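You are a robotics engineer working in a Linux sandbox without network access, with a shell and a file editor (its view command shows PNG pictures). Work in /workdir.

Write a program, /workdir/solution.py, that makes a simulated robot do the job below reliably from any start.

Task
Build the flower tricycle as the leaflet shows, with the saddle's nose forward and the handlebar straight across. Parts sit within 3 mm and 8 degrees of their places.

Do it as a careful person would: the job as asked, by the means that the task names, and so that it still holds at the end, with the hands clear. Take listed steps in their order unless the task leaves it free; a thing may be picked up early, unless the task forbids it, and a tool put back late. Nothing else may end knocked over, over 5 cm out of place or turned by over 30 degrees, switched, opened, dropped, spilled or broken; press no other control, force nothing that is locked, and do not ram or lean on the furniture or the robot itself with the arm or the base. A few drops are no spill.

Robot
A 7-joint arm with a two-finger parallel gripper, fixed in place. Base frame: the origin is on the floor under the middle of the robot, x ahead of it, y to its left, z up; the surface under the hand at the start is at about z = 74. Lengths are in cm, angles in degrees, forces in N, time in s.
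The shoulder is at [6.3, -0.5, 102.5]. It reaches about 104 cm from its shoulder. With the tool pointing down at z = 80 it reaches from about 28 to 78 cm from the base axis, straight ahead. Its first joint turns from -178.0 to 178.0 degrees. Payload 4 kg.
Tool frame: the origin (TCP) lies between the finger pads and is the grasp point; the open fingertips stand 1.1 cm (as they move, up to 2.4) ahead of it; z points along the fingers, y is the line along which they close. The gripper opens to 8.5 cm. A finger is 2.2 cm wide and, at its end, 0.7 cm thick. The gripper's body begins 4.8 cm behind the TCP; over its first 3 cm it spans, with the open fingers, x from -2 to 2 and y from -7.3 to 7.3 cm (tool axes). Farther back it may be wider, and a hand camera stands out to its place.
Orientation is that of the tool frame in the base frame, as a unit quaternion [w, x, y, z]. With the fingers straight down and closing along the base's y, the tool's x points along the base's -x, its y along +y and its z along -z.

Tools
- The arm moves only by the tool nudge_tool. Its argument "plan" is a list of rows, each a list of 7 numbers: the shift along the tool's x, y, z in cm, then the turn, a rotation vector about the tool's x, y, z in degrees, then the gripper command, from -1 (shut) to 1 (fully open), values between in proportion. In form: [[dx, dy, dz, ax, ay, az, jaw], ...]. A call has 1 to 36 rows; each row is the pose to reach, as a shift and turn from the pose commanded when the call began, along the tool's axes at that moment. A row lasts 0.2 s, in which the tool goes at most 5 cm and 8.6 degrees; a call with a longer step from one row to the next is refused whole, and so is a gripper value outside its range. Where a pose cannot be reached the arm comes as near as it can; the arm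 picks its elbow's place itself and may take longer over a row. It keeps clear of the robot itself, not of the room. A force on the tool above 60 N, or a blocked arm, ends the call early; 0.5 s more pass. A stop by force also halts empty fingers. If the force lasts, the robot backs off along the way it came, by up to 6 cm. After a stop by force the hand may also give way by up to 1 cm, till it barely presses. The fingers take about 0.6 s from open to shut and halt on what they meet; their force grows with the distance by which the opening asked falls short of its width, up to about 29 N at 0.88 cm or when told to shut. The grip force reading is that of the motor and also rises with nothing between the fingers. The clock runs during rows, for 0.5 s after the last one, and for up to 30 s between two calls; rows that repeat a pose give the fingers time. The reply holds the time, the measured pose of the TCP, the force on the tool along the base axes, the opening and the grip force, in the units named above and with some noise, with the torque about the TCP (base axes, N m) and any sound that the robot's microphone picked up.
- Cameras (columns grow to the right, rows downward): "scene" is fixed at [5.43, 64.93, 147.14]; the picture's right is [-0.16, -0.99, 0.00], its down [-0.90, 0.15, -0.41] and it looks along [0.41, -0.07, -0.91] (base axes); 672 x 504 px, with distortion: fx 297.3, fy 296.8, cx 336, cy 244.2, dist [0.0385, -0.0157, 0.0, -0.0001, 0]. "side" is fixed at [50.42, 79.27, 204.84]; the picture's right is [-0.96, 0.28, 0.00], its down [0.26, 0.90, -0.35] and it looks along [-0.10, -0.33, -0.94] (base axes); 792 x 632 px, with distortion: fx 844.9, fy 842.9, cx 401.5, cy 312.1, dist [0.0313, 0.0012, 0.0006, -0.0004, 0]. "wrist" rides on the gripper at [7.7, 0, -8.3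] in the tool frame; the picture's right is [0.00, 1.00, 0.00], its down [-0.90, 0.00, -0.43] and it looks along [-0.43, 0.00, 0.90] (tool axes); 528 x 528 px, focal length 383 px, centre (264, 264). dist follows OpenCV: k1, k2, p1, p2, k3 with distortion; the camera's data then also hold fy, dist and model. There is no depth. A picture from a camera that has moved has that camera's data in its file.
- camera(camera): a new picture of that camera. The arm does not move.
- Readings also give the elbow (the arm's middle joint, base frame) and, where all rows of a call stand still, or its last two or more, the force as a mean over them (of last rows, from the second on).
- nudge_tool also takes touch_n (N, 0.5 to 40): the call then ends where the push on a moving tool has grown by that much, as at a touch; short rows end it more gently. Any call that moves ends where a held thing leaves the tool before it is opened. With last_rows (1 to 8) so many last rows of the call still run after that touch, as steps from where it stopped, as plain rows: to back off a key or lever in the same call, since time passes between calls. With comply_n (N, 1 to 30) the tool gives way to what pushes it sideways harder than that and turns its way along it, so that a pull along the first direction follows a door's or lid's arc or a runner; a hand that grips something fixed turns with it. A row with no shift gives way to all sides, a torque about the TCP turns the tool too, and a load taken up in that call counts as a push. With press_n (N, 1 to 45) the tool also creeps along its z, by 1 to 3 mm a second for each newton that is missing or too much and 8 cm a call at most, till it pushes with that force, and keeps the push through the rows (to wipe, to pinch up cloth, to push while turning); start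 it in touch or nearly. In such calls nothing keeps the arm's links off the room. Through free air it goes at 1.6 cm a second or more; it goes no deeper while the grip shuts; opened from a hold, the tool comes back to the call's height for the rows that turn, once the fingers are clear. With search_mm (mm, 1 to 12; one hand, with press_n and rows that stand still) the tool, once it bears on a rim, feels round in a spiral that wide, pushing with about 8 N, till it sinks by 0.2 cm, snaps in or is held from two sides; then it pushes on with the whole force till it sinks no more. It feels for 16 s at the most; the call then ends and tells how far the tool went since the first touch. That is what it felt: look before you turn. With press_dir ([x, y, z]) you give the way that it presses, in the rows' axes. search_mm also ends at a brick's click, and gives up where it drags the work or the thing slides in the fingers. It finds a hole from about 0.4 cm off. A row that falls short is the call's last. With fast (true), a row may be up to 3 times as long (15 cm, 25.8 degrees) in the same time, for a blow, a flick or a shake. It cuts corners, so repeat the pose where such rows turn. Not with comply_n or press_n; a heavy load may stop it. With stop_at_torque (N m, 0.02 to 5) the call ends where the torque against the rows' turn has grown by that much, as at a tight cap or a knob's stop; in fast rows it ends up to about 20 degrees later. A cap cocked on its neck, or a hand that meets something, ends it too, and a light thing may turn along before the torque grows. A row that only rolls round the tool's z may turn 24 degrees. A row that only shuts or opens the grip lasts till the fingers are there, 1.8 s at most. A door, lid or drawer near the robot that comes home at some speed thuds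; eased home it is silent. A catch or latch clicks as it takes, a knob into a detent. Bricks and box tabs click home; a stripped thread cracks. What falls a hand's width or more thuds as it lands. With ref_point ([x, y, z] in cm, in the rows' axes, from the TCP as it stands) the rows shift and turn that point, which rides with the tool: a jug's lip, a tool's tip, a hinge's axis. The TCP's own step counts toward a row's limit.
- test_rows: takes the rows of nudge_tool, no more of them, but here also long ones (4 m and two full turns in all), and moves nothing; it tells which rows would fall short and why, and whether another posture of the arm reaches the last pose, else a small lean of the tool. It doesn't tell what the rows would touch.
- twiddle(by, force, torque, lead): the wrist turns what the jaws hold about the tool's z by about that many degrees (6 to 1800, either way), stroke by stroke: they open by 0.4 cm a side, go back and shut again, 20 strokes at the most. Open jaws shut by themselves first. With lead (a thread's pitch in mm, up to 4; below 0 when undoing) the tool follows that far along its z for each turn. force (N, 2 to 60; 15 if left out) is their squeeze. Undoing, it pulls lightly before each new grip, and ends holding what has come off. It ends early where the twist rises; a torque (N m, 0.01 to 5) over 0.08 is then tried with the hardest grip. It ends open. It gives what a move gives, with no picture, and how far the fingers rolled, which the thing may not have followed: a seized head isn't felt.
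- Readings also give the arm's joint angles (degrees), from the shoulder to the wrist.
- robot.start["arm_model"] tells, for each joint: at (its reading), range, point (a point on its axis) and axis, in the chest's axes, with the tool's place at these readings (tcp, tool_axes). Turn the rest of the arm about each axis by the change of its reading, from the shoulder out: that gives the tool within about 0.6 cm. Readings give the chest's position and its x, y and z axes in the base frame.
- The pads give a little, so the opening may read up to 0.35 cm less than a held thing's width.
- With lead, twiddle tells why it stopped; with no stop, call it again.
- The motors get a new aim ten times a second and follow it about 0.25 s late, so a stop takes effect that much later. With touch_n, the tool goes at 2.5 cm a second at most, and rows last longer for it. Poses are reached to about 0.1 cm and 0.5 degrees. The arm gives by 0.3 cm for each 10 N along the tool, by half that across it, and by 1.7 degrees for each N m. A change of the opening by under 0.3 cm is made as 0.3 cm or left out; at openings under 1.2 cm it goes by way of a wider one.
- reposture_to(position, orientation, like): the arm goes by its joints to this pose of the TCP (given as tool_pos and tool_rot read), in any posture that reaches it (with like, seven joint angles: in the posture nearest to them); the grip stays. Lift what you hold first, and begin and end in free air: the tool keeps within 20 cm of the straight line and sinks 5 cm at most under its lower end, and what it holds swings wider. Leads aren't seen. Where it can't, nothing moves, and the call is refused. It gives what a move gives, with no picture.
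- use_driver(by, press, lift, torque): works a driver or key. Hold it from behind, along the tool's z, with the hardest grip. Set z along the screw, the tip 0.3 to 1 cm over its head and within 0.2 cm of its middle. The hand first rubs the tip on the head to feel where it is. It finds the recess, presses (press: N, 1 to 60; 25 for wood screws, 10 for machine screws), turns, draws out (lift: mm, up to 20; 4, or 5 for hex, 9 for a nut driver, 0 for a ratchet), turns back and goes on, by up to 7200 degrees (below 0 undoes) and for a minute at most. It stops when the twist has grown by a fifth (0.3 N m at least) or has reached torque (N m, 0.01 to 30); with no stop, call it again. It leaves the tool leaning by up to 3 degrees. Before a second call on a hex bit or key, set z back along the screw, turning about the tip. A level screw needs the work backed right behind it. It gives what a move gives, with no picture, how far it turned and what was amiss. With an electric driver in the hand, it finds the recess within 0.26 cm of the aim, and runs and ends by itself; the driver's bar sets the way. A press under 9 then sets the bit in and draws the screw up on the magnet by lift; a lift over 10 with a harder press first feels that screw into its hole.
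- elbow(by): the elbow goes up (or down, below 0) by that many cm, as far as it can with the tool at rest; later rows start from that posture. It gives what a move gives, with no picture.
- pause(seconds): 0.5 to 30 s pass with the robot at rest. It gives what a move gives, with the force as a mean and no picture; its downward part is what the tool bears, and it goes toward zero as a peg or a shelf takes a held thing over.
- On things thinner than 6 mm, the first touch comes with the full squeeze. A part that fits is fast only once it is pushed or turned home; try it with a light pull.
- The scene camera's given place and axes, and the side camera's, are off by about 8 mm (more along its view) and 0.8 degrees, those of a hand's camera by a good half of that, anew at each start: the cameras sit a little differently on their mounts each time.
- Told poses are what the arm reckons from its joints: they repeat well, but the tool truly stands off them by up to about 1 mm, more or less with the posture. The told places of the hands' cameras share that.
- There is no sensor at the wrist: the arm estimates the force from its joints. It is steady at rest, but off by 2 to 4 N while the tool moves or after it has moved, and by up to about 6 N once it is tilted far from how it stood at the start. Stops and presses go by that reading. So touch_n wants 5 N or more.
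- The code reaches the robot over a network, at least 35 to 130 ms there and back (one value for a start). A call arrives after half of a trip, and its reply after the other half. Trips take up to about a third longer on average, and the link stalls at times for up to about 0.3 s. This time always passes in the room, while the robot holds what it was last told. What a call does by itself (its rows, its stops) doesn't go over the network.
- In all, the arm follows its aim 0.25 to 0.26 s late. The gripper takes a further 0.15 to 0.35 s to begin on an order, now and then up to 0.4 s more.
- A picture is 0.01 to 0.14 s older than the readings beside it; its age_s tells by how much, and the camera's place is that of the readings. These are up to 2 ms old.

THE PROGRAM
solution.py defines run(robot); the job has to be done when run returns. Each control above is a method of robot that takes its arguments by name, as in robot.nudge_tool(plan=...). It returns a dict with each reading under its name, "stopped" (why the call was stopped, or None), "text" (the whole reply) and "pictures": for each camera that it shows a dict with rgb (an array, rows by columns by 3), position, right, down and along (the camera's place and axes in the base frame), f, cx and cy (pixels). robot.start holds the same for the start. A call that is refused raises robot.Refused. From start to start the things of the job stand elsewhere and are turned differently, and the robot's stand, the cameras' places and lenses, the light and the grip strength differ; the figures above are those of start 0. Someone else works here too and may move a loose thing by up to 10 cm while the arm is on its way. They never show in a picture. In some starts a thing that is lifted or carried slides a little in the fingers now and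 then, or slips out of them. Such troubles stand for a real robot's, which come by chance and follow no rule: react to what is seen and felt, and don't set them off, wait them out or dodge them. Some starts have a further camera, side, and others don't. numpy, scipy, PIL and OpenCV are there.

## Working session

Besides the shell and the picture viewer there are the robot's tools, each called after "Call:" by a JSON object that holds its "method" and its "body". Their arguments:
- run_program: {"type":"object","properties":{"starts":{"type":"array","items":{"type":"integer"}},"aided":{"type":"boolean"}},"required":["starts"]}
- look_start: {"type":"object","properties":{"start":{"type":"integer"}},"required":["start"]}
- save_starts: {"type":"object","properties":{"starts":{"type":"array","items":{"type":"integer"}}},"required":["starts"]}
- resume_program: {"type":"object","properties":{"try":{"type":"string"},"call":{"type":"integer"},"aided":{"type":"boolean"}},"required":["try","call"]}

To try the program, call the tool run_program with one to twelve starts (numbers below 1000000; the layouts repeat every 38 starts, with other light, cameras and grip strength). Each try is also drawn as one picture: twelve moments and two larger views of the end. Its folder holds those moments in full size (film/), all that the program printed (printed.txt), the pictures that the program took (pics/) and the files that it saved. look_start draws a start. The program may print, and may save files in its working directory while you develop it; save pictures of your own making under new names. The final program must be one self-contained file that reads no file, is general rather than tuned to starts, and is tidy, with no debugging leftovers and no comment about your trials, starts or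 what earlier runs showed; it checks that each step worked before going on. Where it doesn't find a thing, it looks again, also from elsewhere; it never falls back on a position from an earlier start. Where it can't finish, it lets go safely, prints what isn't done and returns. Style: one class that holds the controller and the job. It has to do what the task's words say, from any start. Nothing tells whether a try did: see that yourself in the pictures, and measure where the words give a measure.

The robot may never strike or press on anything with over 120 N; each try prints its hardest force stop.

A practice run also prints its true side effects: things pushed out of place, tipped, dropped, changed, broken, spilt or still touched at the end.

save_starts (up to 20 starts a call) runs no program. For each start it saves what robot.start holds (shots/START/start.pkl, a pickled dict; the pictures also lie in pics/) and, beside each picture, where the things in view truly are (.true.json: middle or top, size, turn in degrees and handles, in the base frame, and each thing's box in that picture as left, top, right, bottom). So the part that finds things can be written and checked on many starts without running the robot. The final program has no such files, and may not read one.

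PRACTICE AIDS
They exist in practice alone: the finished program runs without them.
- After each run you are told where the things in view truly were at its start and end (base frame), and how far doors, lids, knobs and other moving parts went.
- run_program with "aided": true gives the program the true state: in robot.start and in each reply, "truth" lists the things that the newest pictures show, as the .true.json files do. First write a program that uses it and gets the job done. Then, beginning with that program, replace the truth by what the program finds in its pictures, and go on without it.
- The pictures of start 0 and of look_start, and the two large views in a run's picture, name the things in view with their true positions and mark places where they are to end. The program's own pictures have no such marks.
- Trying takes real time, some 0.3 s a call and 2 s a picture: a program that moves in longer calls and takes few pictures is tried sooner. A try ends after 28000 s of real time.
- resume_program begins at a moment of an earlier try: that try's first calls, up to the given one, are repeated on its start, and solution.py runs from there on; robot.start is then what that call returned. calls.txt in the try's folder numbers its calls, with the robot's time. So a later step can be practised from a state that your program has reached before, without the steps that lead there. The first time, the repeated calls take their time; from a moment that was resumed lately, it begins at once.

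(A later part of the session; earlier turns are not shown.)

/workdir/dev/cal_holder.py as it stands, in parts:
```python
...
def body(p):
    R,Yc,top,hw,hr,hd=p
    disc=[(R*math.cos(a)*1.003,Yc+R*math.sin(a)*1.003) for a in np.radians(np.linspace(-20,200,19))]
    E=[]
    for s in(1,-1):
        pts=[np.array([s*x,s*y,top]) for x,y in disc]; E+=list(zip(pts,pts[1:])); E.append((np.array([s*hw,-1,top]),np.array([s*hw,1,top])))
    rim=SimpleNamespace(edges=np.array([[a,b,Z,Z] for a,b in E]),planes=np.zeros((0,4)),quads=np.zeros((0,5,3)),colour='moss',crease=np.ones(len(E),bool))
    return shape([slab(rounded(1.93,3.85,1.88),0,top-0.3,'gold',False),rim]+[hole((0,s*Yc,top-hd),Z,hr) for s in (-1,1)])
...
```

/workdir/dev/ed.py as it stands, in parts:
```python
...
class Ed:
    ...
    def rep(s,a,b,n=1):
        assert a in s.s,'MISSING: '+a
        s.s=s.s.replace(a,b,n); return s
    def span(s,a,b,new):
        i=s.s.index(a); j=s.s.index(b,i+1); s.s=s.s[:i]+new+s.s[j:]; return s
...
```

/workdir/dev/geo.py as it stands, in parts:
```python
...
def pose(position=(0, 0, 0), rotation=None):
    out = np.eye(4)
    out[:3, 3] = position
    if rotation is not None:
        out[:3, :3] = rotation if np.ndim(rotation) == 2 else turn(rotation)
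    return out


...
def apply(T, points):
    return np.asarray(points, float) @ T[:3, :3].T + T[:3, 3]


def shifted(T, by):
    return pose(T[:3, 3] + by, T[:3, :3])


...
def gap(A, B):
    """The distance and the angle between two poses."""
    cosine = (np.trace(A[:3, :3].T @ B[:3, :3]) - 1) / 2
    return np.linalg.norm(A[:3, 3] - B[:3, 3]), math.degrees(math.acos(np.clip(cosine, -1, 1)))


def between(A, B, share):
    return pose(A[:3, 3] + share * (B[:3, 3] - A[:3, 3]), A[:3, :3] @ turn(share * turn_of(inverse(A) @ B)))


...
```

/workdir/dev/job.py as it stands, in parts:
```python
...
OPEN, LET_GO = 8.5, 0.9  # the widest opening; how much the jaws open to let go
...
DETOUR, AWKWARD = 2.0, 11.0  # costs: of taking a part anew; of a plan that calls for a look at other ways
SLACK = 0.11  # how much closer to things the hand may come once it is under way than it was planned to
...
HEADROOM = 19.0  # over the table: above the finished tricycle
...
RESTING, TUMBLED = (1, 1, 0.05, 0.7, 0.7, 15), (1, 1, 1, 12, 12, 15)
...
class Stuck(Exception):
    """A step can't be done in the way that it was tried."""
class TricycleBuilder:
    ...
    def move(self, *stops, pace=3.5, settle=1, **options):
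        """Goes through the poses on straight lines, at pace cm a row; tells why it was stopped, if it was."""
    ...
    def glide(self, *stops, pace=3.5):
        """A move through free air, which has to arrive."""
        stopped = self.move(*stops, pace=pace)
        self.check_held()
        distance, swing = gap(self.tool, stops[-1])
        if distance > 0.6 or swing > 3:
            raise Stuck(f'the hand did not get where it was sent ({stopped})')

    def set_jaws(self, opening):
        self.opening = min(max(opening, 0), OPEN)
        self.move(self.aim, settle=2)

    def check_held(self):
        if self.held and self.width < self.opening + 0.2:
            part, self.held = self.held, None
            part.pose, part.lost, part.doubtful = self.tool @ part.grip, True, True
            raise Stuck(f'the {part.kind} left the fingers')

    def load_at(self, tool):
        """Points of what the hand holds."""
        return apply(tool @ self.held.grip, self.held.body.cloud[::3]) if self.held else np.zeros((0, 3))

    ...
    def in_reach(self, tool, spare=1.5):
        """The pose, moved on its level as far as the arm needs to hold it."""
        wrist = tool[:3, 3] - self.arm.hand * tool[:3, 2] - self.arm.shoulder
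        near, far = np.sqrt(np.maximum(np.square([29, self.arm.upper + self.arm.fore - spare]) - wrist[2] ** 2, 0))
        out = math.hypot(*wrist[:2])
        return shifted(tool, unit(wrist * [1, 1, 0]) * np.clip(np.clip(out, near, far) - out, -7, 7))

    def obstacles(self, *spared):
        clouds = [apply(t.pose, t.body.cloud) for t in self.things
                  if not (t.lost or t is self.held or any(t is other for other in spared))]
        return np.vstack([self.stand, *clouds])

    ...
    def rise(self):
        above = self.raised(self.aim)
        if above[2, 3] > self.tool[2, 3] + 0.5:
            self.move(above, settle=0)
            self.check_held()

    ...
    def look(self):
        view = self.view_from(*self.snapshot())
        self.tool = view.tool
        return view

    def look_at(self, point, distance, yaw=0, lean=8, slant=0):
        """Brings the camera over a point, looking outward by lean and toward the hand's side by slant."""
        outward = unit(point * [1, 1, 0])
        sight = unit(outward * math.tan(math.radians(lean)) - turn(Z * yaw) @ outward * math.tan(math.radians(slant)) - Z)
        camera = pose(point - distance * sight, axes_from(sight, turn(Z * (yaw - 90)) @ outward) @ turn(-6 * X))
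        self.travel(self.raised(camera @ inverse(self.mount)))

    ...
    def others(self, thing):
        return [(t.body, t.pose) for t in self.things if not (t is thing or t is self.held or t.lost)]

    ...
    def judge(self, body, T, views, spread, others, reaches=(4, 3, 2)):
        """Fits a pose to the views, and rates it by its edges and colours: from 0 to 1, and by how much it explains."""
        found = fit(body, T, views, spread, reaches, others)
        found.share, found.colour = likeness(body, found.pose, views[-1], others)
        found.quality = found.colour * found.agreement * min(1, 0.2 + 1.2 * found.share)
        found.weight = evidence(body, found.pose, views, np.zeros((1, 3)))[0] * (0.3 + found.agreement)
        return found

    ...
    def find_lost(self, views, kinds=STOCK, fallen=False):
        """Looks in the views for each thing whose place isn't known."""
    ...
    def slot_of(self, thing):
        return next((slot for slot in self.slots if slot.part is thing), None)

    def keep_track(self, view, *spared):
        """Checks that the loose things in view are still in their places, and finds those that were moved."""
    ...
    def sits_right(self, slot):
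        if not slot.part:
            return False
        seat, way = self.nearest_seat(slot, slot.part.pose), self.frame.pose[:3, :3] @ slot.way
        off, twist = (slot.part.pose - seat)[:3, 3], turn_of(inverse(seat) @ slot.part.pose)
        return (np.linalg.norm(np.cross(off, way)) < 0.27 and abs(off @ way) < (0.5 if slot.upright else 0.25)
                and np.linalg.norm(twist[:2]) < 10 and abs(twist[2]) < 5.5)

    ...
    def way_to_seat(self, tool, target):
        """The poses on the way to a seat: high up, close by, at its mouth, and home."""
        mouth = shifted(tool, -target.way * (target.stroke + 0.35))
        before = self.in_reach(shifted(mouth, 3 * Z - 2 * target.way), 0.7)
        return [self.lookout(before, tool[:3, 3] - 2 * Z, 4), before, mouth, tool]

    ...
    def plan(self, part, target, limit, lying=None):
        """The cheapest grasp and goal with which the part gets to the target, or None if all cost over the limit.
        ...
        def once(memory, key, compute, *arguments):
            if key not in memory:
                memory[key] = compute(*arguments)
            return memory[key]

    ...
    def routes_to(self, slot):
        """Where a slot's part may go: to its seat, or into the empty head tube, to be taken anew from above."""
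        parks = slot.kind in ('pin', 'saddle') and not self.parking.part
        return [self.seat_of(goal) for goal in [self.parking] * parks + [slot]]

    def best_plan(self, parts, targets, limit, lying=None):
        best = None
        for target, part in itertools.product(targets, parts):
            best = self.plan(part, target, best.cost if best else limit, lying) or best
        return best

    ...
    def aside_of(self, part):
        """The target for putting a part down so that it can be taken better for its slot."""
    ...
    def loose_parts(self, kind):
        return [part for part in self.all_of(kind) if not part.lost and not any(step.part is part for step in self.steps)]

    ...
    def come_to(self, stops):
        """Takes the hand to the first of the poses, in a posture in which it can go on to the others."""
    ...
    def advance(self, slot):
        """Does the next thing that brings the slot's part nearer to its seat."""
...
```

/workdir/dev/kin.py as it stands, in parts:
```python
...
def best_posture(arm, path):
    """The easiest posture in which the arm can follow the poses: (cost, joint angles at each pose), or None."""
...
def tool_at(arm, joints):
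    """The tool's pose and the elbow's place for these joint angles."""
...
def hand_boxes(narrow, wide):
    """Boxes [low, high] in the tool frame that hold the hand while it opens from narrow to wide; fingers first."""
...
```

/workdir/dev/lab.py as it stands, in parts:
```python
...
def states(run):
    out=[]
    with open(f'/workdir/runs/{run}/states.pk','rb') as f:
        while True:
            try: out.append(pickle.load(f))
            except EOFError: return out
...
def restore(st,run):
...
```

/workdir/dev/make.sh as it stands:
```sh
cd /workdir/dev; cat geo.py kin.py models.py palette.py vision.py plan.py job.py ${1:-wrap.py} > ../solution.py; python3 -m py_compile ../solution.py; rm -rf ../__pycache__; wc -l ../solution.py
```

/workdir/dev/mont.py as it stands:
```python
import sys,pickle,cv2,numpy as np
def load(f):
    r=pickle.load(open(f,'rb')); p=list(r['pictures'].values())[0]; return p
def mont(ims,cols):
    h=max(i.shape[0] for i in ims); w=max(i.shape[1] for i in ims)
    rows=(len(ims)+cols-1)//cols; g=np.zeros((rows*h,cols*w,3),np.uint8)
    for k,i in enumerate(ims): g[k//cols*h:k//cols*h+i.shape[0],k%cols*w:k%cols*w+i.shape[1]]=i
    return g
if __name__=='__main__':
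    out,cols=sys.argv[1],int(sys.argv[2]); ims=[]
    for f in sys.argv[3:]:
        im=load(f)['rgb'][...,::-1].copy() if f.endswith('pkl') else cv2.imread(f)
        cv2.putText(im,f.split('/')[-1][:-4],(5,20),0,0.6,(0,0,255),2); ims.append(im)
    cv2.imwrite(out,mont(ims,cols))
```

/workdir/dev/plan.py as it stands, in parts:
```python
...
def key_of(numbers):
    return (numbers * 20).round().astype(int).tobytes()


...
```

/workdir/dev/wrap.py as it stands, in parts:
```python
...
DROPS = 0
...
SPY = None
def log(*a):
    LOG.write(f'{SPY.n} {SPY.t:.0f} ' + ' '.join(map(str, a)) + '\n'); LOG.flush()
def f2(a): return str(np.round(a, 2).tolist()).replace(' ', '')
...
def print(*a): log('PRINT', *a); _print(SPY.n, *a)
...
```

```bash
cd /workdir; sh dev/L 021_start36 44 62; echo ...; sh dev/L 021_start36 150 174; echo ...;  sh dev/L 021_start36 246 312 130| grep -v " nud \| rep "; sh dev/L 021_start36 465 494 150
```

```text
44 EXAMINED wheel [38.21,23.01,78.53] err [0.01,0.01,0.03] tilt 90/90 settled True cpu 15
44 PLAN left rear wheel to left rear wheel cost 3.0 w 1.46 -8 38 cpu 17
45 rep 0 [19.99,51.54,95.59] F[1.2,2.3,1.3] w 8.5 0.0 [77 39 0 68 6 79 42]
46 locate wheel 1 moved [0.01,0.03,-0.02,0.02,-0.03,0.17] err [0.06,0.1,0.05] tilt 90/90
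47 nud 4 [23.31,53.68,87.25] F[-0.7,1.0,1.1] w 2.55 0.1 
48 locate wheel 2 moved [-0.04,-0.02,0.02,0.12,-0.2,0.08] err [0.03,0.07,0.06] tilt 90/90
49 nud 11 {'touch_n': 9} [23.59,53.11,82.35] F[1.5,3.0,1.3] w 2.55 0.0 
51 nud 3 [23.58,53.12,82.35] F[1.1,1.5,2.1] w 1.4 32.5 
52 nud 5 [23.69,53.13,85.38] F[-0.7,1.7,1.5] w 1.4 32.7 
53 nud 5 [23.59,53.12,100.76] F[0.8,1.5,1.2] w 1.4 32.6 
54 rep 0 [7.11,63.63,100.14] F[0.9,1.0,-0.1] w 1.4 33.5 [84 50 -3 38 -5 92 90]
55 grip wheel [0.0,-0.0,-0.01,-0.01,-0.0,-0.14] err [0.06,0.01,0.05] tilt 90/90
56 nud 7 [7.15,63.68,81.79] F[0.7,1.8,0.3] w 1.4 33.3 
57 nud 5 {'touch_n': 7} [7.16,63.68,81.15] F[-0.3,1.5,0.8] w 1.4 32.8 
58 nud 3 [7.13,63.61,81.17] F[0.0,1.2,0.0] w 2.31 0.0 
59 nud 6 [7.85,63.6,86.1] F[0.0,1.2,0.0] w 2.31 0.1 
59 PLAN left rear wheel to left rear wheel cost 3.0 w 1.46 -8 38 cpu 17
60 nud 3 [7.81,63.62,95.64] F[0.4,2.0,0.7] w 2.31 0.2 
61 rep 0 [25.51,54.9,95.64] F[0.3,2.7,2.2] w 2.31 0.0 [73 45 -1 55 7 84 47]
62 nud 3 [25.5,54.91,95.62] F[0.2,2.7,2.1] w 8.5 0.1 
...
150 locate wheel 2 moved [0.0,-0.03,0.02,0.06,-0.0,-0.77] err [0.04,0.08,0.06] tilt 90/90
151 nud 11 {'touch_n': 9} [2.67,63.98,81.75] F[0.9,1.4,0.8] w 2.55 0.2 
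153 nud 3 [2.67,63.98,81.78] F[0.8,1.2,1.0] w 1.4 34.5 
154 nud 5 [2.68,64.04,84.73] F[0.7,1.5,-0.7] w 1.4 34.2 
155 nud 5 [2.64,64.01,100.76] F[0.5,1.2,-0.6] w 1.4 34.7 
156 rep 0 [7.08,63.66,100.21] F[0.2,1.3,0.2] w 1.4 34.6 [84 50 -4 38 -4 92 89]
157 grip wheel [-0.39,-0.0,1.64,-0.09,0.06,-0.22] err [0.08,0.04,0.21] tilt 90/90
158 nud 7 [6.93,63.61,83.52] F[0.1,1.2,0.0] w 1.4 33.9 
159 nud 5 {'touch_n': 7} [6.97,63.69,82.96] F[-0.1,1.9,3.6] w 1.4 34.4 
160 nud 3 [6.91,63.7,82.85] F[0.2,0.5,1.1] w 2.31 0.1 
161 nud 6 [7.56,63.62,87.84] F[0.2,2.2,-1.3] w 2.31 0.1 
161 PLAN left rear wheel to left rear wheel cost 3.0 w 1.46 -8 38 cpu 19
162 nud 3 [7.57,63.64,95.55] F[0.8,3.2,0.5] w 2.31 0.2 
163 rep 0 [2.82,59.99,95.64] F[-0.6,1.3,0.2] w 2.31 0.1 [ 90 44 1 58 -8 78 -91]
164 nud 3 [2.83,59.99,95.64] F[-0.6,1.3,0.2] w 8.5 0.1 
165 locate wheel 1 moved [0.06,0.04,0.01,0.04,-0.0,0.81] err [0.03,0.1,0.05] tilt 90/90
166 nud 4 [3.31,63.93,86.61] F[0.1,0.6,-0.6] w 2.52 0.1 
167 locate wheel 2 moved [0.02,-0.02,0.01,0.16,-0.01,-0.84] err [0.06,0.08,0.06] tilt 90/90
168 nud 11 {'touch_n': 9} [2.65,64.01,81.72] F[0.9,2.3,1.1] w 2.52 0.1 
170 nud 3 [2.65,64.0,81.73] F[0.9,2.1,1.3] w 1.4 35.2 
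171 nud 5 [2.67,64.0,84.74] F[1.1,2.8,-0.5] w 1.4 35.9 
172 nud 5 [2.7,64.02,100.74] F[1.3,2.5,0.3] w 1.4 35.8 
173 rep 0 [6.34,63.73,100.28] F[0.2,2.0,0.6] w 0.45 0.0 [87 47 -2 43 -3 87 57] heard: thud stopped: the held thing left the tool
173 PRINT left rear wheel: the wheel left the fingers
174 nud 3 [6.37,63.7,100.3] F[0.0,2.8,0.4] w 8.47 0.0 heard: thud
...
246 EXAMINED wheel LOST settled True cpu 4
246 PLAN right rear wheel to right rear wheel cost 3.3 w 1.46 0 0 cpu 9
249 locate wheel 1 moved [-0.04,0.06,-0.01,0.6,-0.12,-0.02] err [0.12,0.07,0.04] tilt 90/90
251 locate wheel 2 moved [-0.01,-0.02,-0.0,-0.13,0.03,-0.08] err [0.1,0.06,0.04] tilt 90/90
258 locate frame 1 moved [0.03,-0.01,-0.01,0.06,-0.06,0.0] err [0.03,-0.04,0.05] tilt 0/0
258 grip wheel [0.01,0.03,-0.01,-0.52,0.06,-0.45] err [0.05,0.04,0.1] tilt 90/90
259 PRINT right rear wheel: the wheel left the fingers
274 EXAMINED wheel LOST settled True cpu 3
310 EXAMINED wheel [55.9,40.13,78.53] err [0.1,0.03,0.03] tilt 90/90 settled True cpu 19
310 PLAN right rear wheel to right rear wheel cost 3.1 w 1.46 0 0 cpu 9
312 locate wheel 1 moved [0.07,0.03,0.01,0.04,-0.04,-0.28] err [0.18,0.05,0.04] tilt 90/90
465 locate frame 1 moved [-0.04,-0.05,-0.0,-0.06,0.06,0.1] err [0.06,-0.02,0.05] tilt 0/0
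465 MOUNTED left linchpin 1 True [-0.08,-0.01,0.02,4.05] err [0.04,-0.08,0.07] tilt 4/6
465 PLAN NONE
466 nud 2 [41.82,25.39,95.52] F[1.3,2.7,0.7] w 2.52 0.0 
467 rep 0 [69.81,18.86,96.01] F[0.0,3.1,2.7] w 2.52 0.0 [ 18 41 2 65 1 58 -86]
468 nud 3 [69.8,18.88,95.98] F[0.1,3.1,2.7] w 8.5 0.0 
470 rep 0 [70.41,20.63,95.74] F[0.7,3.2,2.3] w 8.5 0.1 [18 41 -1 67 1 54 -2]
471 nud 3 [70.41,20.62,95.74] F[0.6,3.1,2.3] w 8.5 0.0 
473 rep 0 [68.87,21.8,95.92] F[0.9,2.5,2.5] w 8.5 0.2 [18 41 0 65 -2 57 84]
474 nud 3 [68.87,21.8,95.92] F[0.9,2.6,2.6] w 8.5 0.1 
475 EXAMINED pin [74.37,21.95,74.85] err [0.03,-0.09,0.05] tilt 90/90 settled True cpu 4
475 PLAN NONE
475 SHOVE pin
476 rep 0 [72.89,19.06,95.69] F[0.6,3.1,1.5] w 8.5 0.1 [ 29 51 3 50 28 71 -80]
477 nud 3 [72.9,19.07,95.68] F[0.7,3.2,1.5] w 0.0 32.9 
478 nud 6 [75.43,22.25,81.33] F[0.2,4.3,1.7] w 0.0 32.5 
479 nud 12 {'touch_n': 9} [77.21,20.5,76.96] F[0.4,3.0,3.5] w 0.0 33.2 
480 nud 14 {'touch_n': 9} [73.69,24.0,77.02] F[1.2,2.4,2.4] w 0.0 32.8 
481 nud 3 [71.9,25.72,81.33] F[2.6,4.6,2.7] w 0.0 32.7 
482 nud 5 [71.84,25.7,95.65] F[0.5,3.9,1.6] w 0.0 33.2 
483 rep 0 [67.23,22.19,95.8] F[0.8,1.7,0.7] w 0.0 33.0 [ 21 40 1 66 2 59 -86]
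484 nud 3 [67.21,22.26,95.78] F[1.1,2.7,1.0] w 8.47 0.0 
486 rep 0 [67.8,24.16,95.88] F[1.4,3.2,2.3] w 8.47 0.1 [20 41 -2 66 2 57 -3]
487 nud 3 [67.8,24.17,95.86] F[1.5,3.2,2.3] w 8.47 0.0 
489 rep 0 [66.12,25.25,95.78] F[1.4,1.0,1.8] w 8.47 0.1 [21 41 -2 65 0 60 82]
490 nud 3 [66.11,25.26,95.78] F[1.4,1.0,1.9] w 8.47 0.0 
491 EXAMINED pin [72.94,24.15,75.69] err [-0.81,0.5,0.96] tilt 77/90 settled False cpu 6
491 PLAN right linchpin to table cost 13.1 w 3.99 -15 8 cpu 6
492 rep 0 [68.78,27.61,95.78] F[-1.0,2.9,1.0] w 8.47 0.1 [31 62 2 23 14 96 30]
493 locate pin 1 moved [2.59,-1.48,-0.91,6.92,11.58,-0.06] err [0.08,0.02,0.05] tilt 90/90
493 PRINT right linchpin: the pin lies otherwise than planned for
494 rep 0 [70.49,19.44,96.12] F[1.0,3.3,1.6] w 8.47 0.0 [ 19 41 2 65 2 56 -87]
```

```bash
cd /workdir/dev; export OMP_NUM_THREADS=1 OPENBLAS_NUM_THREADS=1
python3 - <<'E'
from ed import Ed
with Ed('plan') as e:
    e.rep('''def add_up(cost, more_costs, limit):''','''def cells_of(points):
    """Where points lie on a map of the room with cells of half a cm."""
    return tuple(np.clip(2 * points[:, :2] + 256, 0, 511).astype(int).T)


def relief_of(cloud, table):
    """The map of how high things stand, each made 1.5 cm wider all round."""
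    heights = np.full((512, 512), table)
    np.maximum.at(heights, cells_of(cloud), cloud[:, 2])
    return cv2.dilate(heights, cv2.getStructuringElement(cv2.MORPH_ELLIPSE, (7, 7)))


def points_in(boxes):
    return np.vstack([np.stack(np.meshgrid(*[np.linspace(a, b, 2 + int((b - a) / 1.2)) for a, b in zip(*box)]), -1).reshape(-1, 3)
                      for box in boxes])


def add_up(cost, more_costs, limit):''')
with Ed('job') as e:
    e.rep('''HEADROOM = 19.0  # over the table: above the finished tricycle
''','''HEADROOM = 19.0  # over the table: above the finished tricycle
CARRYING = 3.5  # how high a held part passes over what is under it
''')
    e.rep("self.things, self.held, self.spurned = [], None, []","self.things, self.held, self.tried, self.spurned = [], None, None, []")
    e.rep('''    # ------------------------------------------------------------ looking
''','''    def low_way(self, target, joints):
        """The straight way to a pose, or to over it, no higher than the things under it call for; or None."""
        change, relief = joints - self.joints, relief_of(self.obstacles(), self.table)
        if joints[5] * self.joints[5] < 0 or abs(change[4]) > 100 or any(thing.lost for thing in self.things):
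            return None
        hand, path, heights = points_in(hand_boxes(self.held.width, self.held.width)), [], []
        for share in np.linspace(0, 1, 3 + int(max(gap(self.tool, target)[0] / 1.5, np.abs(change).max() / 5))):
            T = pose(between(self.tool, target, share)[:3, 3], tool_at(self.arm, self.joints + share * change)[0][:3, :3])
            points = np.vstack([apply(T, hand) - 2 * Z, self.load_at(T) - CARRYING * Z])
            lift = (relief[cells_of(points)] - points[:, 2]).max()
            path.append(T)
            heights.append(T[2, 3] + (lift if 0 < share < 1 else max(lift, 0)))
        ramps = 1.8 * np.maximum(np.abs(np.arange(len(path)) - np.arange(len(path))[:, None]) - 1, 0)
        path = [shifted(T, Z * (height - T[2, 3])) for T, height in zip(path, (heights - ramps).max(1))]
        if max(heights) > self.table + HEADROOM + 14 or any(gap(T, self.in_reach(T, 0.7))[0] > 0.1 for T in path):
            return None
        return path

    # ------------------------------------------------------------ looking
''')
    e.rep('''    def locate(self, thing, views, focus=None):''','''    def in_the_open(self, part):
        """Whether the part is too far from all other things to lie or lean on them."""
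        own = apply(part.pose, part.body.cloud)[:, :2]
        return cKDTree(self.obstacles(part)[:, :2]).query(own[::3])[0].min() > 2

    def locate(self, thing, views, focus=None):''')
    e.rep("if body.is_part and len(views) > 1:\n            free","if body.is_part and len(views) > 1 and not (start is not None and self.in_the_open(thing)):\n            free")
    e.span('''        views, place = [], apply(part.pose, part.body.middle) * [1, 1, 0]''','''    def sits_right''','''        views, place = [], apply(part.pose, part.body.middle) * [1, 1, 0] + Z * (self.table + 2)
        part.lost = True
        for yaw in (-80, 0, 80):
            with contextlib.suppress(Stuck):
                self.look_at(place, 30, yaw, lean=max(0, np.linalg.norm(place[:2]) - 60), slant=18)
                self.set_jaws(OPEN)
                views.append(self.look())
                self.keep_track(views[-1])
                if (not part.lost and self.in_the_open(part)
                        and self.judge(part.body, part.pose, views[-1:], RESTING, self.others(part)).quality > 0.5):
                    break
                part.lost = True
        self.find_lost(views, [part.kind], fallen=True)
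        part.doubtful = part.lost

''')
    e.rep("yield once(target.known, (width, held, key_of(tool)), self.crowding_at_seat, tool, width, target, cloud, SLACK * held)",
          "yield once(known, (width, key_of(tool)), self.crowding_at_seat, tool, width, target, cloud, SLACK * held)")
    e.span('''        parts = self.loose_parts(slot.kind)
        parts = [part for part in parts if part is self.held''','''    def plan_shove''','''        loose = self.loose_parts(slot.kind)
        begun = [part for part in loose if any(part is other for other in (self.held, self.parking.part, self.tried))]
        best = None
        for parts in [begun] + [[part for part in loose if part not in begun]] * (not self.held):
            if best is None and not (self.held and self.held.misses > 1):
                best = self.best_plan(parts, self.routes_to(slot), 25.0)
            for part in parts if best is None or best.cost > AWKWARD else ():
                best = self.plan(part, self.aside_of(part), best.cost if best else 50.0) or best
            if best:
                break
        return best

''')
    e.rep('''    def close_in(self, plan):''','''    def carry_to(self, stops):
        """Brings the held part near its seat: slowly and low where it can, else by the joints and high up."""
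        posture = best_posture(self.arm, stops)
        path = posture and self.low_way(stops[1], posture[1][1])
        if path:
            self.move(*path, pace=1.8)
            self.check_held()
            if (np.array(gap(self.tool, path[-1])) < (0.6, 3)).all():
                return
        self.come_to(stops)

    def close_in(self, plan):''')
    e.rep('''            views.append(self.look())
            self.keep_track(views[-1], part)
            if not (self.slot_of(part)''','''            views.append(self.look())
            self.keep_track(views[-1], part)
            earlier = part.pose
            if not (self.slot_of(part)''')
    e.rep('''            distance, swing = gap(part.pose, plan.lying)
            if (distance > 3 or''','''            rolled = (part.pose - earlier)[:3, 3] * [1, 1, 0]
            if near and part.kind == 'pin' and 0.25 < np.linalg.norm(rolled) < 1.5 and self.in_the_open(part):
                part.pose = shifted(part.pose, 1.2 * rolled)
            distance, swing = gap(part.pose, plan.lying)
            if (distance > 3 + 2 * near or''')
    e.rep("self.held, part.width = part, width","self.held, part.width, part.misses = part, width, 0")
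    e.rep('''        plan.part.doubtful = not self.slot_of(plan.part)
''','''        self.tried, plan.part.doubtful = plan.part, not self.slot_of(plan.part)
''')
    e.rep('''        self.glide(shifted(self.aim, 3 * Z), pace=0.8)
        self.rise()
''','''        self.glide(shifted(self.aim, 3 * Z), pace=0.8)
''')
    e.rep('''        part = self.held
        self.come_to(self.way_to_seat(''','''        part = self.held
        self.carry_to(self.way_to_seat(''')
    e.rep('''plan.target.slot, []
        self.come_to(self.way_to_seat(''','''plan.target.slot, []
        self.carry_to(self.way_to_seat(''')
    e.rep("            slot.misses += 1\n","            slot.misses, part.misses = slot.misses + 1, part.misses + 1\n")
    e.span('''        for _ in range(16):
            if self.sits_right(slot):''','''    def build''','''        patience = 18
        while patience > 0 and not self.sits_right(slot):
            try:
                self.advance(slot)
            except Stuck as trouble:
                print(f'{slot.name}: {trouble}')
                patience -= 5 * isinstance(trouble, Unavailable)
            patience -= 1
        return self.sits_right(slot)

''')
    e.rep('''class TricycleBuilder:''','''class Unavailable(Stuck):
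    """A part is nowhere to be seen, or can't be got at."""


class TricycleBuilder:''')
    e.rep("raise Stuck(f'no {slot.kind} was found')","raise Unavailable(f'no {slot.kind} was found')")
    e.rep("raise Stuck(f'the {part.kind} lies out of reach')","raise Unavailable(f'the {part.kind} lies out of reach')")
E
grep -n "not in begun\| in parts\b\|\.index(\| in self.things" job.py | head -20; cat ed.py
```

```text
106:        clouds = [apply(t.pose, t.body.cloud) for t in self.things
179:        if joints[5] * self.joints[5] < 0 or abs(change[4]) > 100 or any(thing.lost for thing in self.things):
254:        return [(t.body, t.pose) for t in self.things if not (t is thing or t is self.held or t.lost)]
257:        return [thing for thing in self.things if thing.kind == kind]
341:        for thing in self.things:
417:            return [thing for thing in self.things if thing.lost and thing.kind in kinds]
689:        for parts in [begun] + [[part for part in loose if part not in begun]] * (not self.held):
692:            for part in parts if best is None or best.cost > AWKWARD else ():
import sys
class Ed:
    def __init__(s,name): s.p=f'/workdir/dev/{name}.py'; s.s=open(s.p).read()
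    def rep(s,a,b,n=1):
        assert a in s.s,'MISSING: '+a
        s.s=s.s.replace(a,b,n); return s
    def span(s,a,b,new):
        i=s.s.index(a); j=s.s.index(b,i+1); s.s=s.s[:i]+new+s.s[j:]; return s
    def __enter__(s): return s
    def __exit__(s,t,*a):
        if t is None: open(s.p,'w').write(s.s)
```

```bash
cd /workdir/dev; export OMP_NUM_THREADS=1 OPENBLAS_NUM_THREADS=1
python3 - <<'E'
from ed import Ed
with Ed('job') as e:
    e.span('''        loose = self.loose_parts(slot.kind)
        begun''','''            if best is None and not''','''        def begun(part):
            return part is self.held or not self.held and (part is self.parking.part or part is self.tried)

        best, loose = None, self.loose_parts(slot.kind)
        for parts in list(filter(begun, loose)), [] if self.held else list(itertools.filterfalse(begun, loose)):
''')
with Ed('wrap') as e:
    e.rep("'parking', 'things', 'held', 'stand')})","'parking', 'things', 'held', 'stand', 'tried')})")
    e.span("    def come_to(s, stops):","    def advance(","""    def low_way(s, *a):
        t = time.process_time(); p = super().low_way(*a)
        log('LOW', None if p is None else ' '.join('%.0f' % (s.load_at(T)[:, 2].min() - s.table) for T in p), 'cpu %.1f' % (time.process_time() - t))
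        if p and DROPS and not getattr(s.held, 'dropped', 0):
            s.held.dropped = 1; rnd = np.random.default_rng(int(1000 * abs(SPY.start['tool_pos'][0])) + SPY.n)
            if rnd.random() < DROPS * (1.5 if s.held.kind == 'wheel' else 0.6): SPY.drop = int(rnd.uniform(0, 1.3) * len(p))
        return p
    def come_to(s, stops):
        if s.held: log('HIGH')
        super().come_to(stops)
""")
    e.rep("""            try: r = getattr(s.r, name)(**k)
""","""            if s.drop is not None and name == 'nudge_tool':
                P = k['plan']; i = max(0, min(s.drop, len(P) - 3)); s.drop = None
                r = s.r.nudge_tool(plan=P[:i] + [[*p[:6], min(1, p[6] + 0.6)] for p in P[i:i + 4]]); s.n += 1; log('DROP', f2(r['tool_pos']))
                r = dict(s.r.nudge_tool(plan=[[0] * 6 + [P[0][6]]] * 3)); s.n += 1; r['stopped'] = 'drop'; return r
            try: r = getattr(s.r, name)(**k)
""")
    e.rep("class Spy:\n","class Spy:\n    drop = None\n")
E
sed -i 's/PLAN|DROP/PLAN|LOW|HIGH|DROP/' S
cat > t19.py <<'E'
# low ways for the carries of a run
exec(open('/workdir/dev/lab.py').read())
for run in sys.argv[1:]:
    S=states(run)
    for a,st in zip(S,S[1:]):
        if st['held'] is None or a['held'] is not None: continue
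        b=restore(st,run); p=b.held; b.tool=b.aim=shifted(a['tool'],3*Z); b.joints=a['joints']
        slot=next(s for s in b.steps if not s.part); plan=b.best_plan([p],b.routes_to(slot),50)
        if not plan: print('none'); continue
        stops=b.way_to_seat(plan.goal@plan.grasp,plan.target); q=best_posture(b.arm,stops)[1]; t=time.time(); path=b.low_way(stops[1],q[1])
        print(plan.target.slot.name,(q[1]-b.joints).round()[[0,4,5,6]],path and ' '.join('%.0f'%(b.load_at(T)[:,2].min()-74) for T in path),'| %.0f'%(b.load_at(stops[1])[:,2].min()-74),'%.1fs'%(time.time()-t))
E
python3 t19.py 019_start19 019_start1 019_start33
```

```text
left rear wheel [-65. -43.   3.  95.] 6 6 6 7 8 10 10 10 9 7 8 8 8 8 8 7 7 7 8 8 8 8 8 8 8 | 5 0.0s
right rear wheel [-43. -45.  51. 258.] 6 6 7 9 11 12 12 12 12 12 12 12 12 11 10 10 11 11 11 11 11 11 11 11 13 13 13 14 16 16 16 16 16 16 16 16 16 15 13 11 10 8 6 7 8 9 9 9 10 10 10 10 8 6 | 5 0.0s
head tube [  3. -70.  60. 117.] 4 5 7 7 7 7 7 6 7 9 10 12 13 14 14 14 14 14 14 14 14 14 13 15 17 19 19 | 19 0.0s
left linchpin [-11.   5. -20. -82.] 17 17 17 17 17 15 13 12 11 13 13 14 14 14 14 14 14 14 14 | 12 0.0s
none
head tube [  3.  69.  34. -85.] 4 4 4 4 4 4 4 5 7 9 10 12 12 12 10 10 9 8 7 8 9 10 11 11 13 15 17 19 19 | 19 0.0s
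right linchpin [-7.  3.  6. -9.] 17 17 16 15 13 13 13 14 14 14 14 14 | 12 0.0s
front wheel [ -8. -12.  14.  28.] 6 6 6 6 6 8 9 10 10 11 13 14 14 | 9 0.0s
front axle [ 25.  21.  35. 116.] 6 6 7 9 10 12 12 13 13 13 13 14 14 14 16 16 16 16 16 16 16 16 16 14 13 13 11 10 10 | 8 0.0s
flower holder [  30.   -1.   20. -133.] 4 4 4 6 6 6 6 6 6 6 6 6 6 6 6 6 7 8 10 12 12 13 14 14 14 14 14 14 14 | 14 0.0s
left rose [ -0. -11.   4.  43.] 4 4 4 4 4 4 4 4 4 4 5 6 8 10 12 13 14 14 15 15 15 15 15 17 17 | 17 0.0s
right rose [ -32.  -47.   -1. -187.] 4 4 4 5 6 6 7 9 11 13 13 14 14 14 14 14 15 17 17 17 17 17 17 17 17 17 17 17 17 17 17 17 17 17 17 17 17 17 17 17 | 17 0.0s
head tube [ 49. 118.  59.  85.] None | 18 0.0s
head tube [  -2.   18.   42. -223.] 4 4 4 4 4 4 4 4 4 4 4 4 4 4 4 4 5 5 5 5 6 6 6 6 6 6 6 6 7 8 10 11 12 13 13 13 13 14 14 14 14 14 16 17 17 18 18 | 18 0.0s
saddle [  -6.    2.    8. -115.] 17 17 17 17 17 17 17 17 17 17 17 17 17 17 17 17 17 16 15 14 14 14 14 16 16 | 16 0.0s
handlebar [ 39.  -1.  -1. -39.] 6 6 6 6 6 6 6 6 6 6 6 6 6 6 6 8 10 12 14 15 17 17 17 17 17 17 17 16 16 16 17 18 18 | 18 0.0s
left rear wheel [-20.   1.  20.  19.] 8 10 12 13 13 13 13 12 12 11 10 10 10 10 10 10 10 8 | 5 0.0s
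right rear wheel [ 10.  19.  11. -17.] 5 6 6 6 6 6 6 7 8 9 10 10 10 10 8 | 5 0.0s
head tube [  4. -74.  37.  45.] 4 4 4 6 6 6 8 7 7 7 6 6 6 6 6 6 6 6 6 6 6 6 6 7 8 10 11 11 13 15 17 19 19 | 19 0.0s
left linchpin [  5.   1.  20. -96.] 16 16 16 16 16 15 14 14 13 12 12 13 13 13 14 14 14 14 14 14 14 14 | 12 0.0s
none
head tube [ -5. -77.  70.  40.] 4 3 3 3 4 4 4 5 5 6 6 6 6 6 6 7 9 11 11 13 15 17 19 19 | 19 0.0s
right linchpin [ 13.  -2.  -3. 139.] 16 16 16 16 16 16 16 15 14 14 14 13 12 12 11 11 12 13 13 13 14 14 14 14 14 14 14 14 14 14 | 12 0.0s
front wheel [-30.  -9.   2. 221.] 5 5 5 5 5 5 5 7 9 10 11 12 13 13 13 14 14 14 14 14 14 14 14 14 14 14 14 14 14 14 14 14 14 14 15 16 16 16 16 16 16 16 16 16 16 16 15 | 9 0.0s
front axle [ 16.  -1.   7. -11.] 6 6 7 8 10 10 10 10 10 10 10 | 8 0.0s
flower holder [ 57.   0.  11. -49.] 3 3 3 4 6 6 6 6 6 6 6 6 6 6 6 6 6 6 6 6 8 9 11 13 14 14 14 14 15 16 16 16 16 16 16 16 16 16 15 14 14 14 | 14 0.0s
left rose [ 19.  -2.  41. -30.] 3 4 6 7 7 8 9 9 9 10 10 11 13 14 14 15 15 15 15 17 17 | 17 0.0s
right rose [39. -4. 34. 85.] 3 3 4 5 7 8 10 10 10 8 6 6 6 6 6 6 6 6 6 6 6 6 4 3 3 5 6 8 9 11 12 12 12 14 15 17 17 17 17 17 | 17 0.0s
head tube [  21.   53.   74. -174.] 5 5 5 5 6 6 6 7 8 8 9 9 9 10 10 10 11 11 12 12 12 13 13 13 14 15 16 16 16 15 16 16 16 16 17 18 18 | 18 0.0s
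head tube [ 23. -49.  29. 185.] 4 4 4 4 4 4 4 4 4 4 4 4 4 3 3 3 3 3 3 3 4 6 6 6 6 6 8 9 11 12 13 14 14 14 14 15 16 16 18 18 | 18 0.0s
saddle [   6.   -1.   10. -124.] 16 16 16 16 16 16 16 16 16 16 16 16 16 16 16 16 16 16 16 14 14 14 14 14 14 16 16 | 16 0.0s
handlebar [ 33.   6.   4. -53.] 6 6 6 6 6 6 6 6 6 6 6 6 6 6 6 6 6 8 9 10 11 11 13 15 16 17 18 18 | 18 0.0s
left rear wheel [ -0.  47.  33. -22.] 6 6 6 6 6 6 5 4 4 4 4 4 4 5 | 5 0.0s
right rear wheel [-30.   2. -15.   5.] 7 9 10 12 12 12 12 12 11 11 9 8 7 9 10 10 10 10 10 8 | 5 0.0s
head tube [-41. -44.  63.  13.] 4 4 4 4 4 4 4 4 5 6 7 9 11 13 15 16 17 19 19 | 19 0.0s
left linchpin [ 11.  -1.   6. -56.] 17 17 17 17 15 13 12 13 14 14 14 14 14 14 | 12 0.0s
none
head tube [-42. -29.  45. 195.] 4 4 4 4 4 4 4 4 4 4 4 4 4 4 4 4 4 4 4 5 7 9 10 12 13 13 13 13 13 13 15 17 17 17 17 17 17 17 17 19 19 | 19 0.0s
right linchpin [ -8.  11.  -2. 118.] 17 17 17 17 17 17 15 13 13 13 13 12 12 12 13 13 14 14 14 14 14 14 14 14 14 14 | 12 0.0s
front wheel [-23.  -0.  21.  43.] 6 6 6 6 6 6 8 10 11 11 12 12 12 13 14 14 15 16 17 17 17 17 17 17 16 16 | 9 0.0s
front axle [ -1. -21.  16.  33.] 6 6 5 5 5 6 8 10 10 10 | 8 0.0s
flower holder [ 51.  11.  20. 146.] 4 4 4 4 6 8 8 8 8 8 8 8 8 8 10 12 13 14 14 14 14 15 16 16 17 17 17 17 17 17 17 15 14 14 14 | 14 0.0s
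left rose [ 35. -18.  24. -83.] 4 4 4 4 4 4 4 4 4 4 4 4 4 4 4 4 4 4 4 4 4 4 4 4 4 5 6 8 10 12 13 14 15 15 17 17 | 17 0.0s
none
right rose [  67.   62.   66. -135.] 4 4 4 4 4 4 6 6 6 7 9 11 12 14 14 14 16 17 18 18 17 17 17 17 17 17 17 17 17 17 | 17 0.0s
head tube [ -9. -41.  34. 134.] 4 4 5 5 5 6 6 6 6 6 6 8 10 11 12 13 14 14 13 13 13 14 14 15 15 17 17 18 18 | 18 0.0s
saddle [-12.   9.  10. -30.] 17 17 17 17 17 16 15 16 16 | 16 0.0s
handlebar [ 37.  -0.   8. -30.] 6 6 6 6 6 6 6 6 6 6 6 6 6 6 6 6 6 8 10 11 13 14 14 14 15 16 17 18 18 | 18 0.0s
```

```bash
cd /workdir/dev; export OMP_NUM_THREADS=1 OPENBLAS_NUM_THREADS=1
python3 - <<'E'
from ed import Ed
with Ed('job') as e:
    e.rep('''            if not held:
                cost = add_up(cost, picking''','''            if not held:
                tilts += carrying_cost(T @ grasp, tools)
                cost = add_up(cost, picking''')
with Ed('plan') as e:
    e.rep('''def blindness(''','''def carrying_cost(start, tools):
    """The cost of how far the hand has to go and to turn from one pose to each of the others."""
    turning = (3 - (tools[:, :3, :3] * start[:3, :3]).sum((1, 2))) / 4
    return 0.6 * turning + np.linalg.norm(tools[:, :3, 3] - start[:3, 3], axis=1) / 60


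def blindness(''')
E
cd ..; sh dev/make.sh; grep -n "^DROPS" solution.py
```

```text
2187 ../solution.py
2097:DROPS = 0
```

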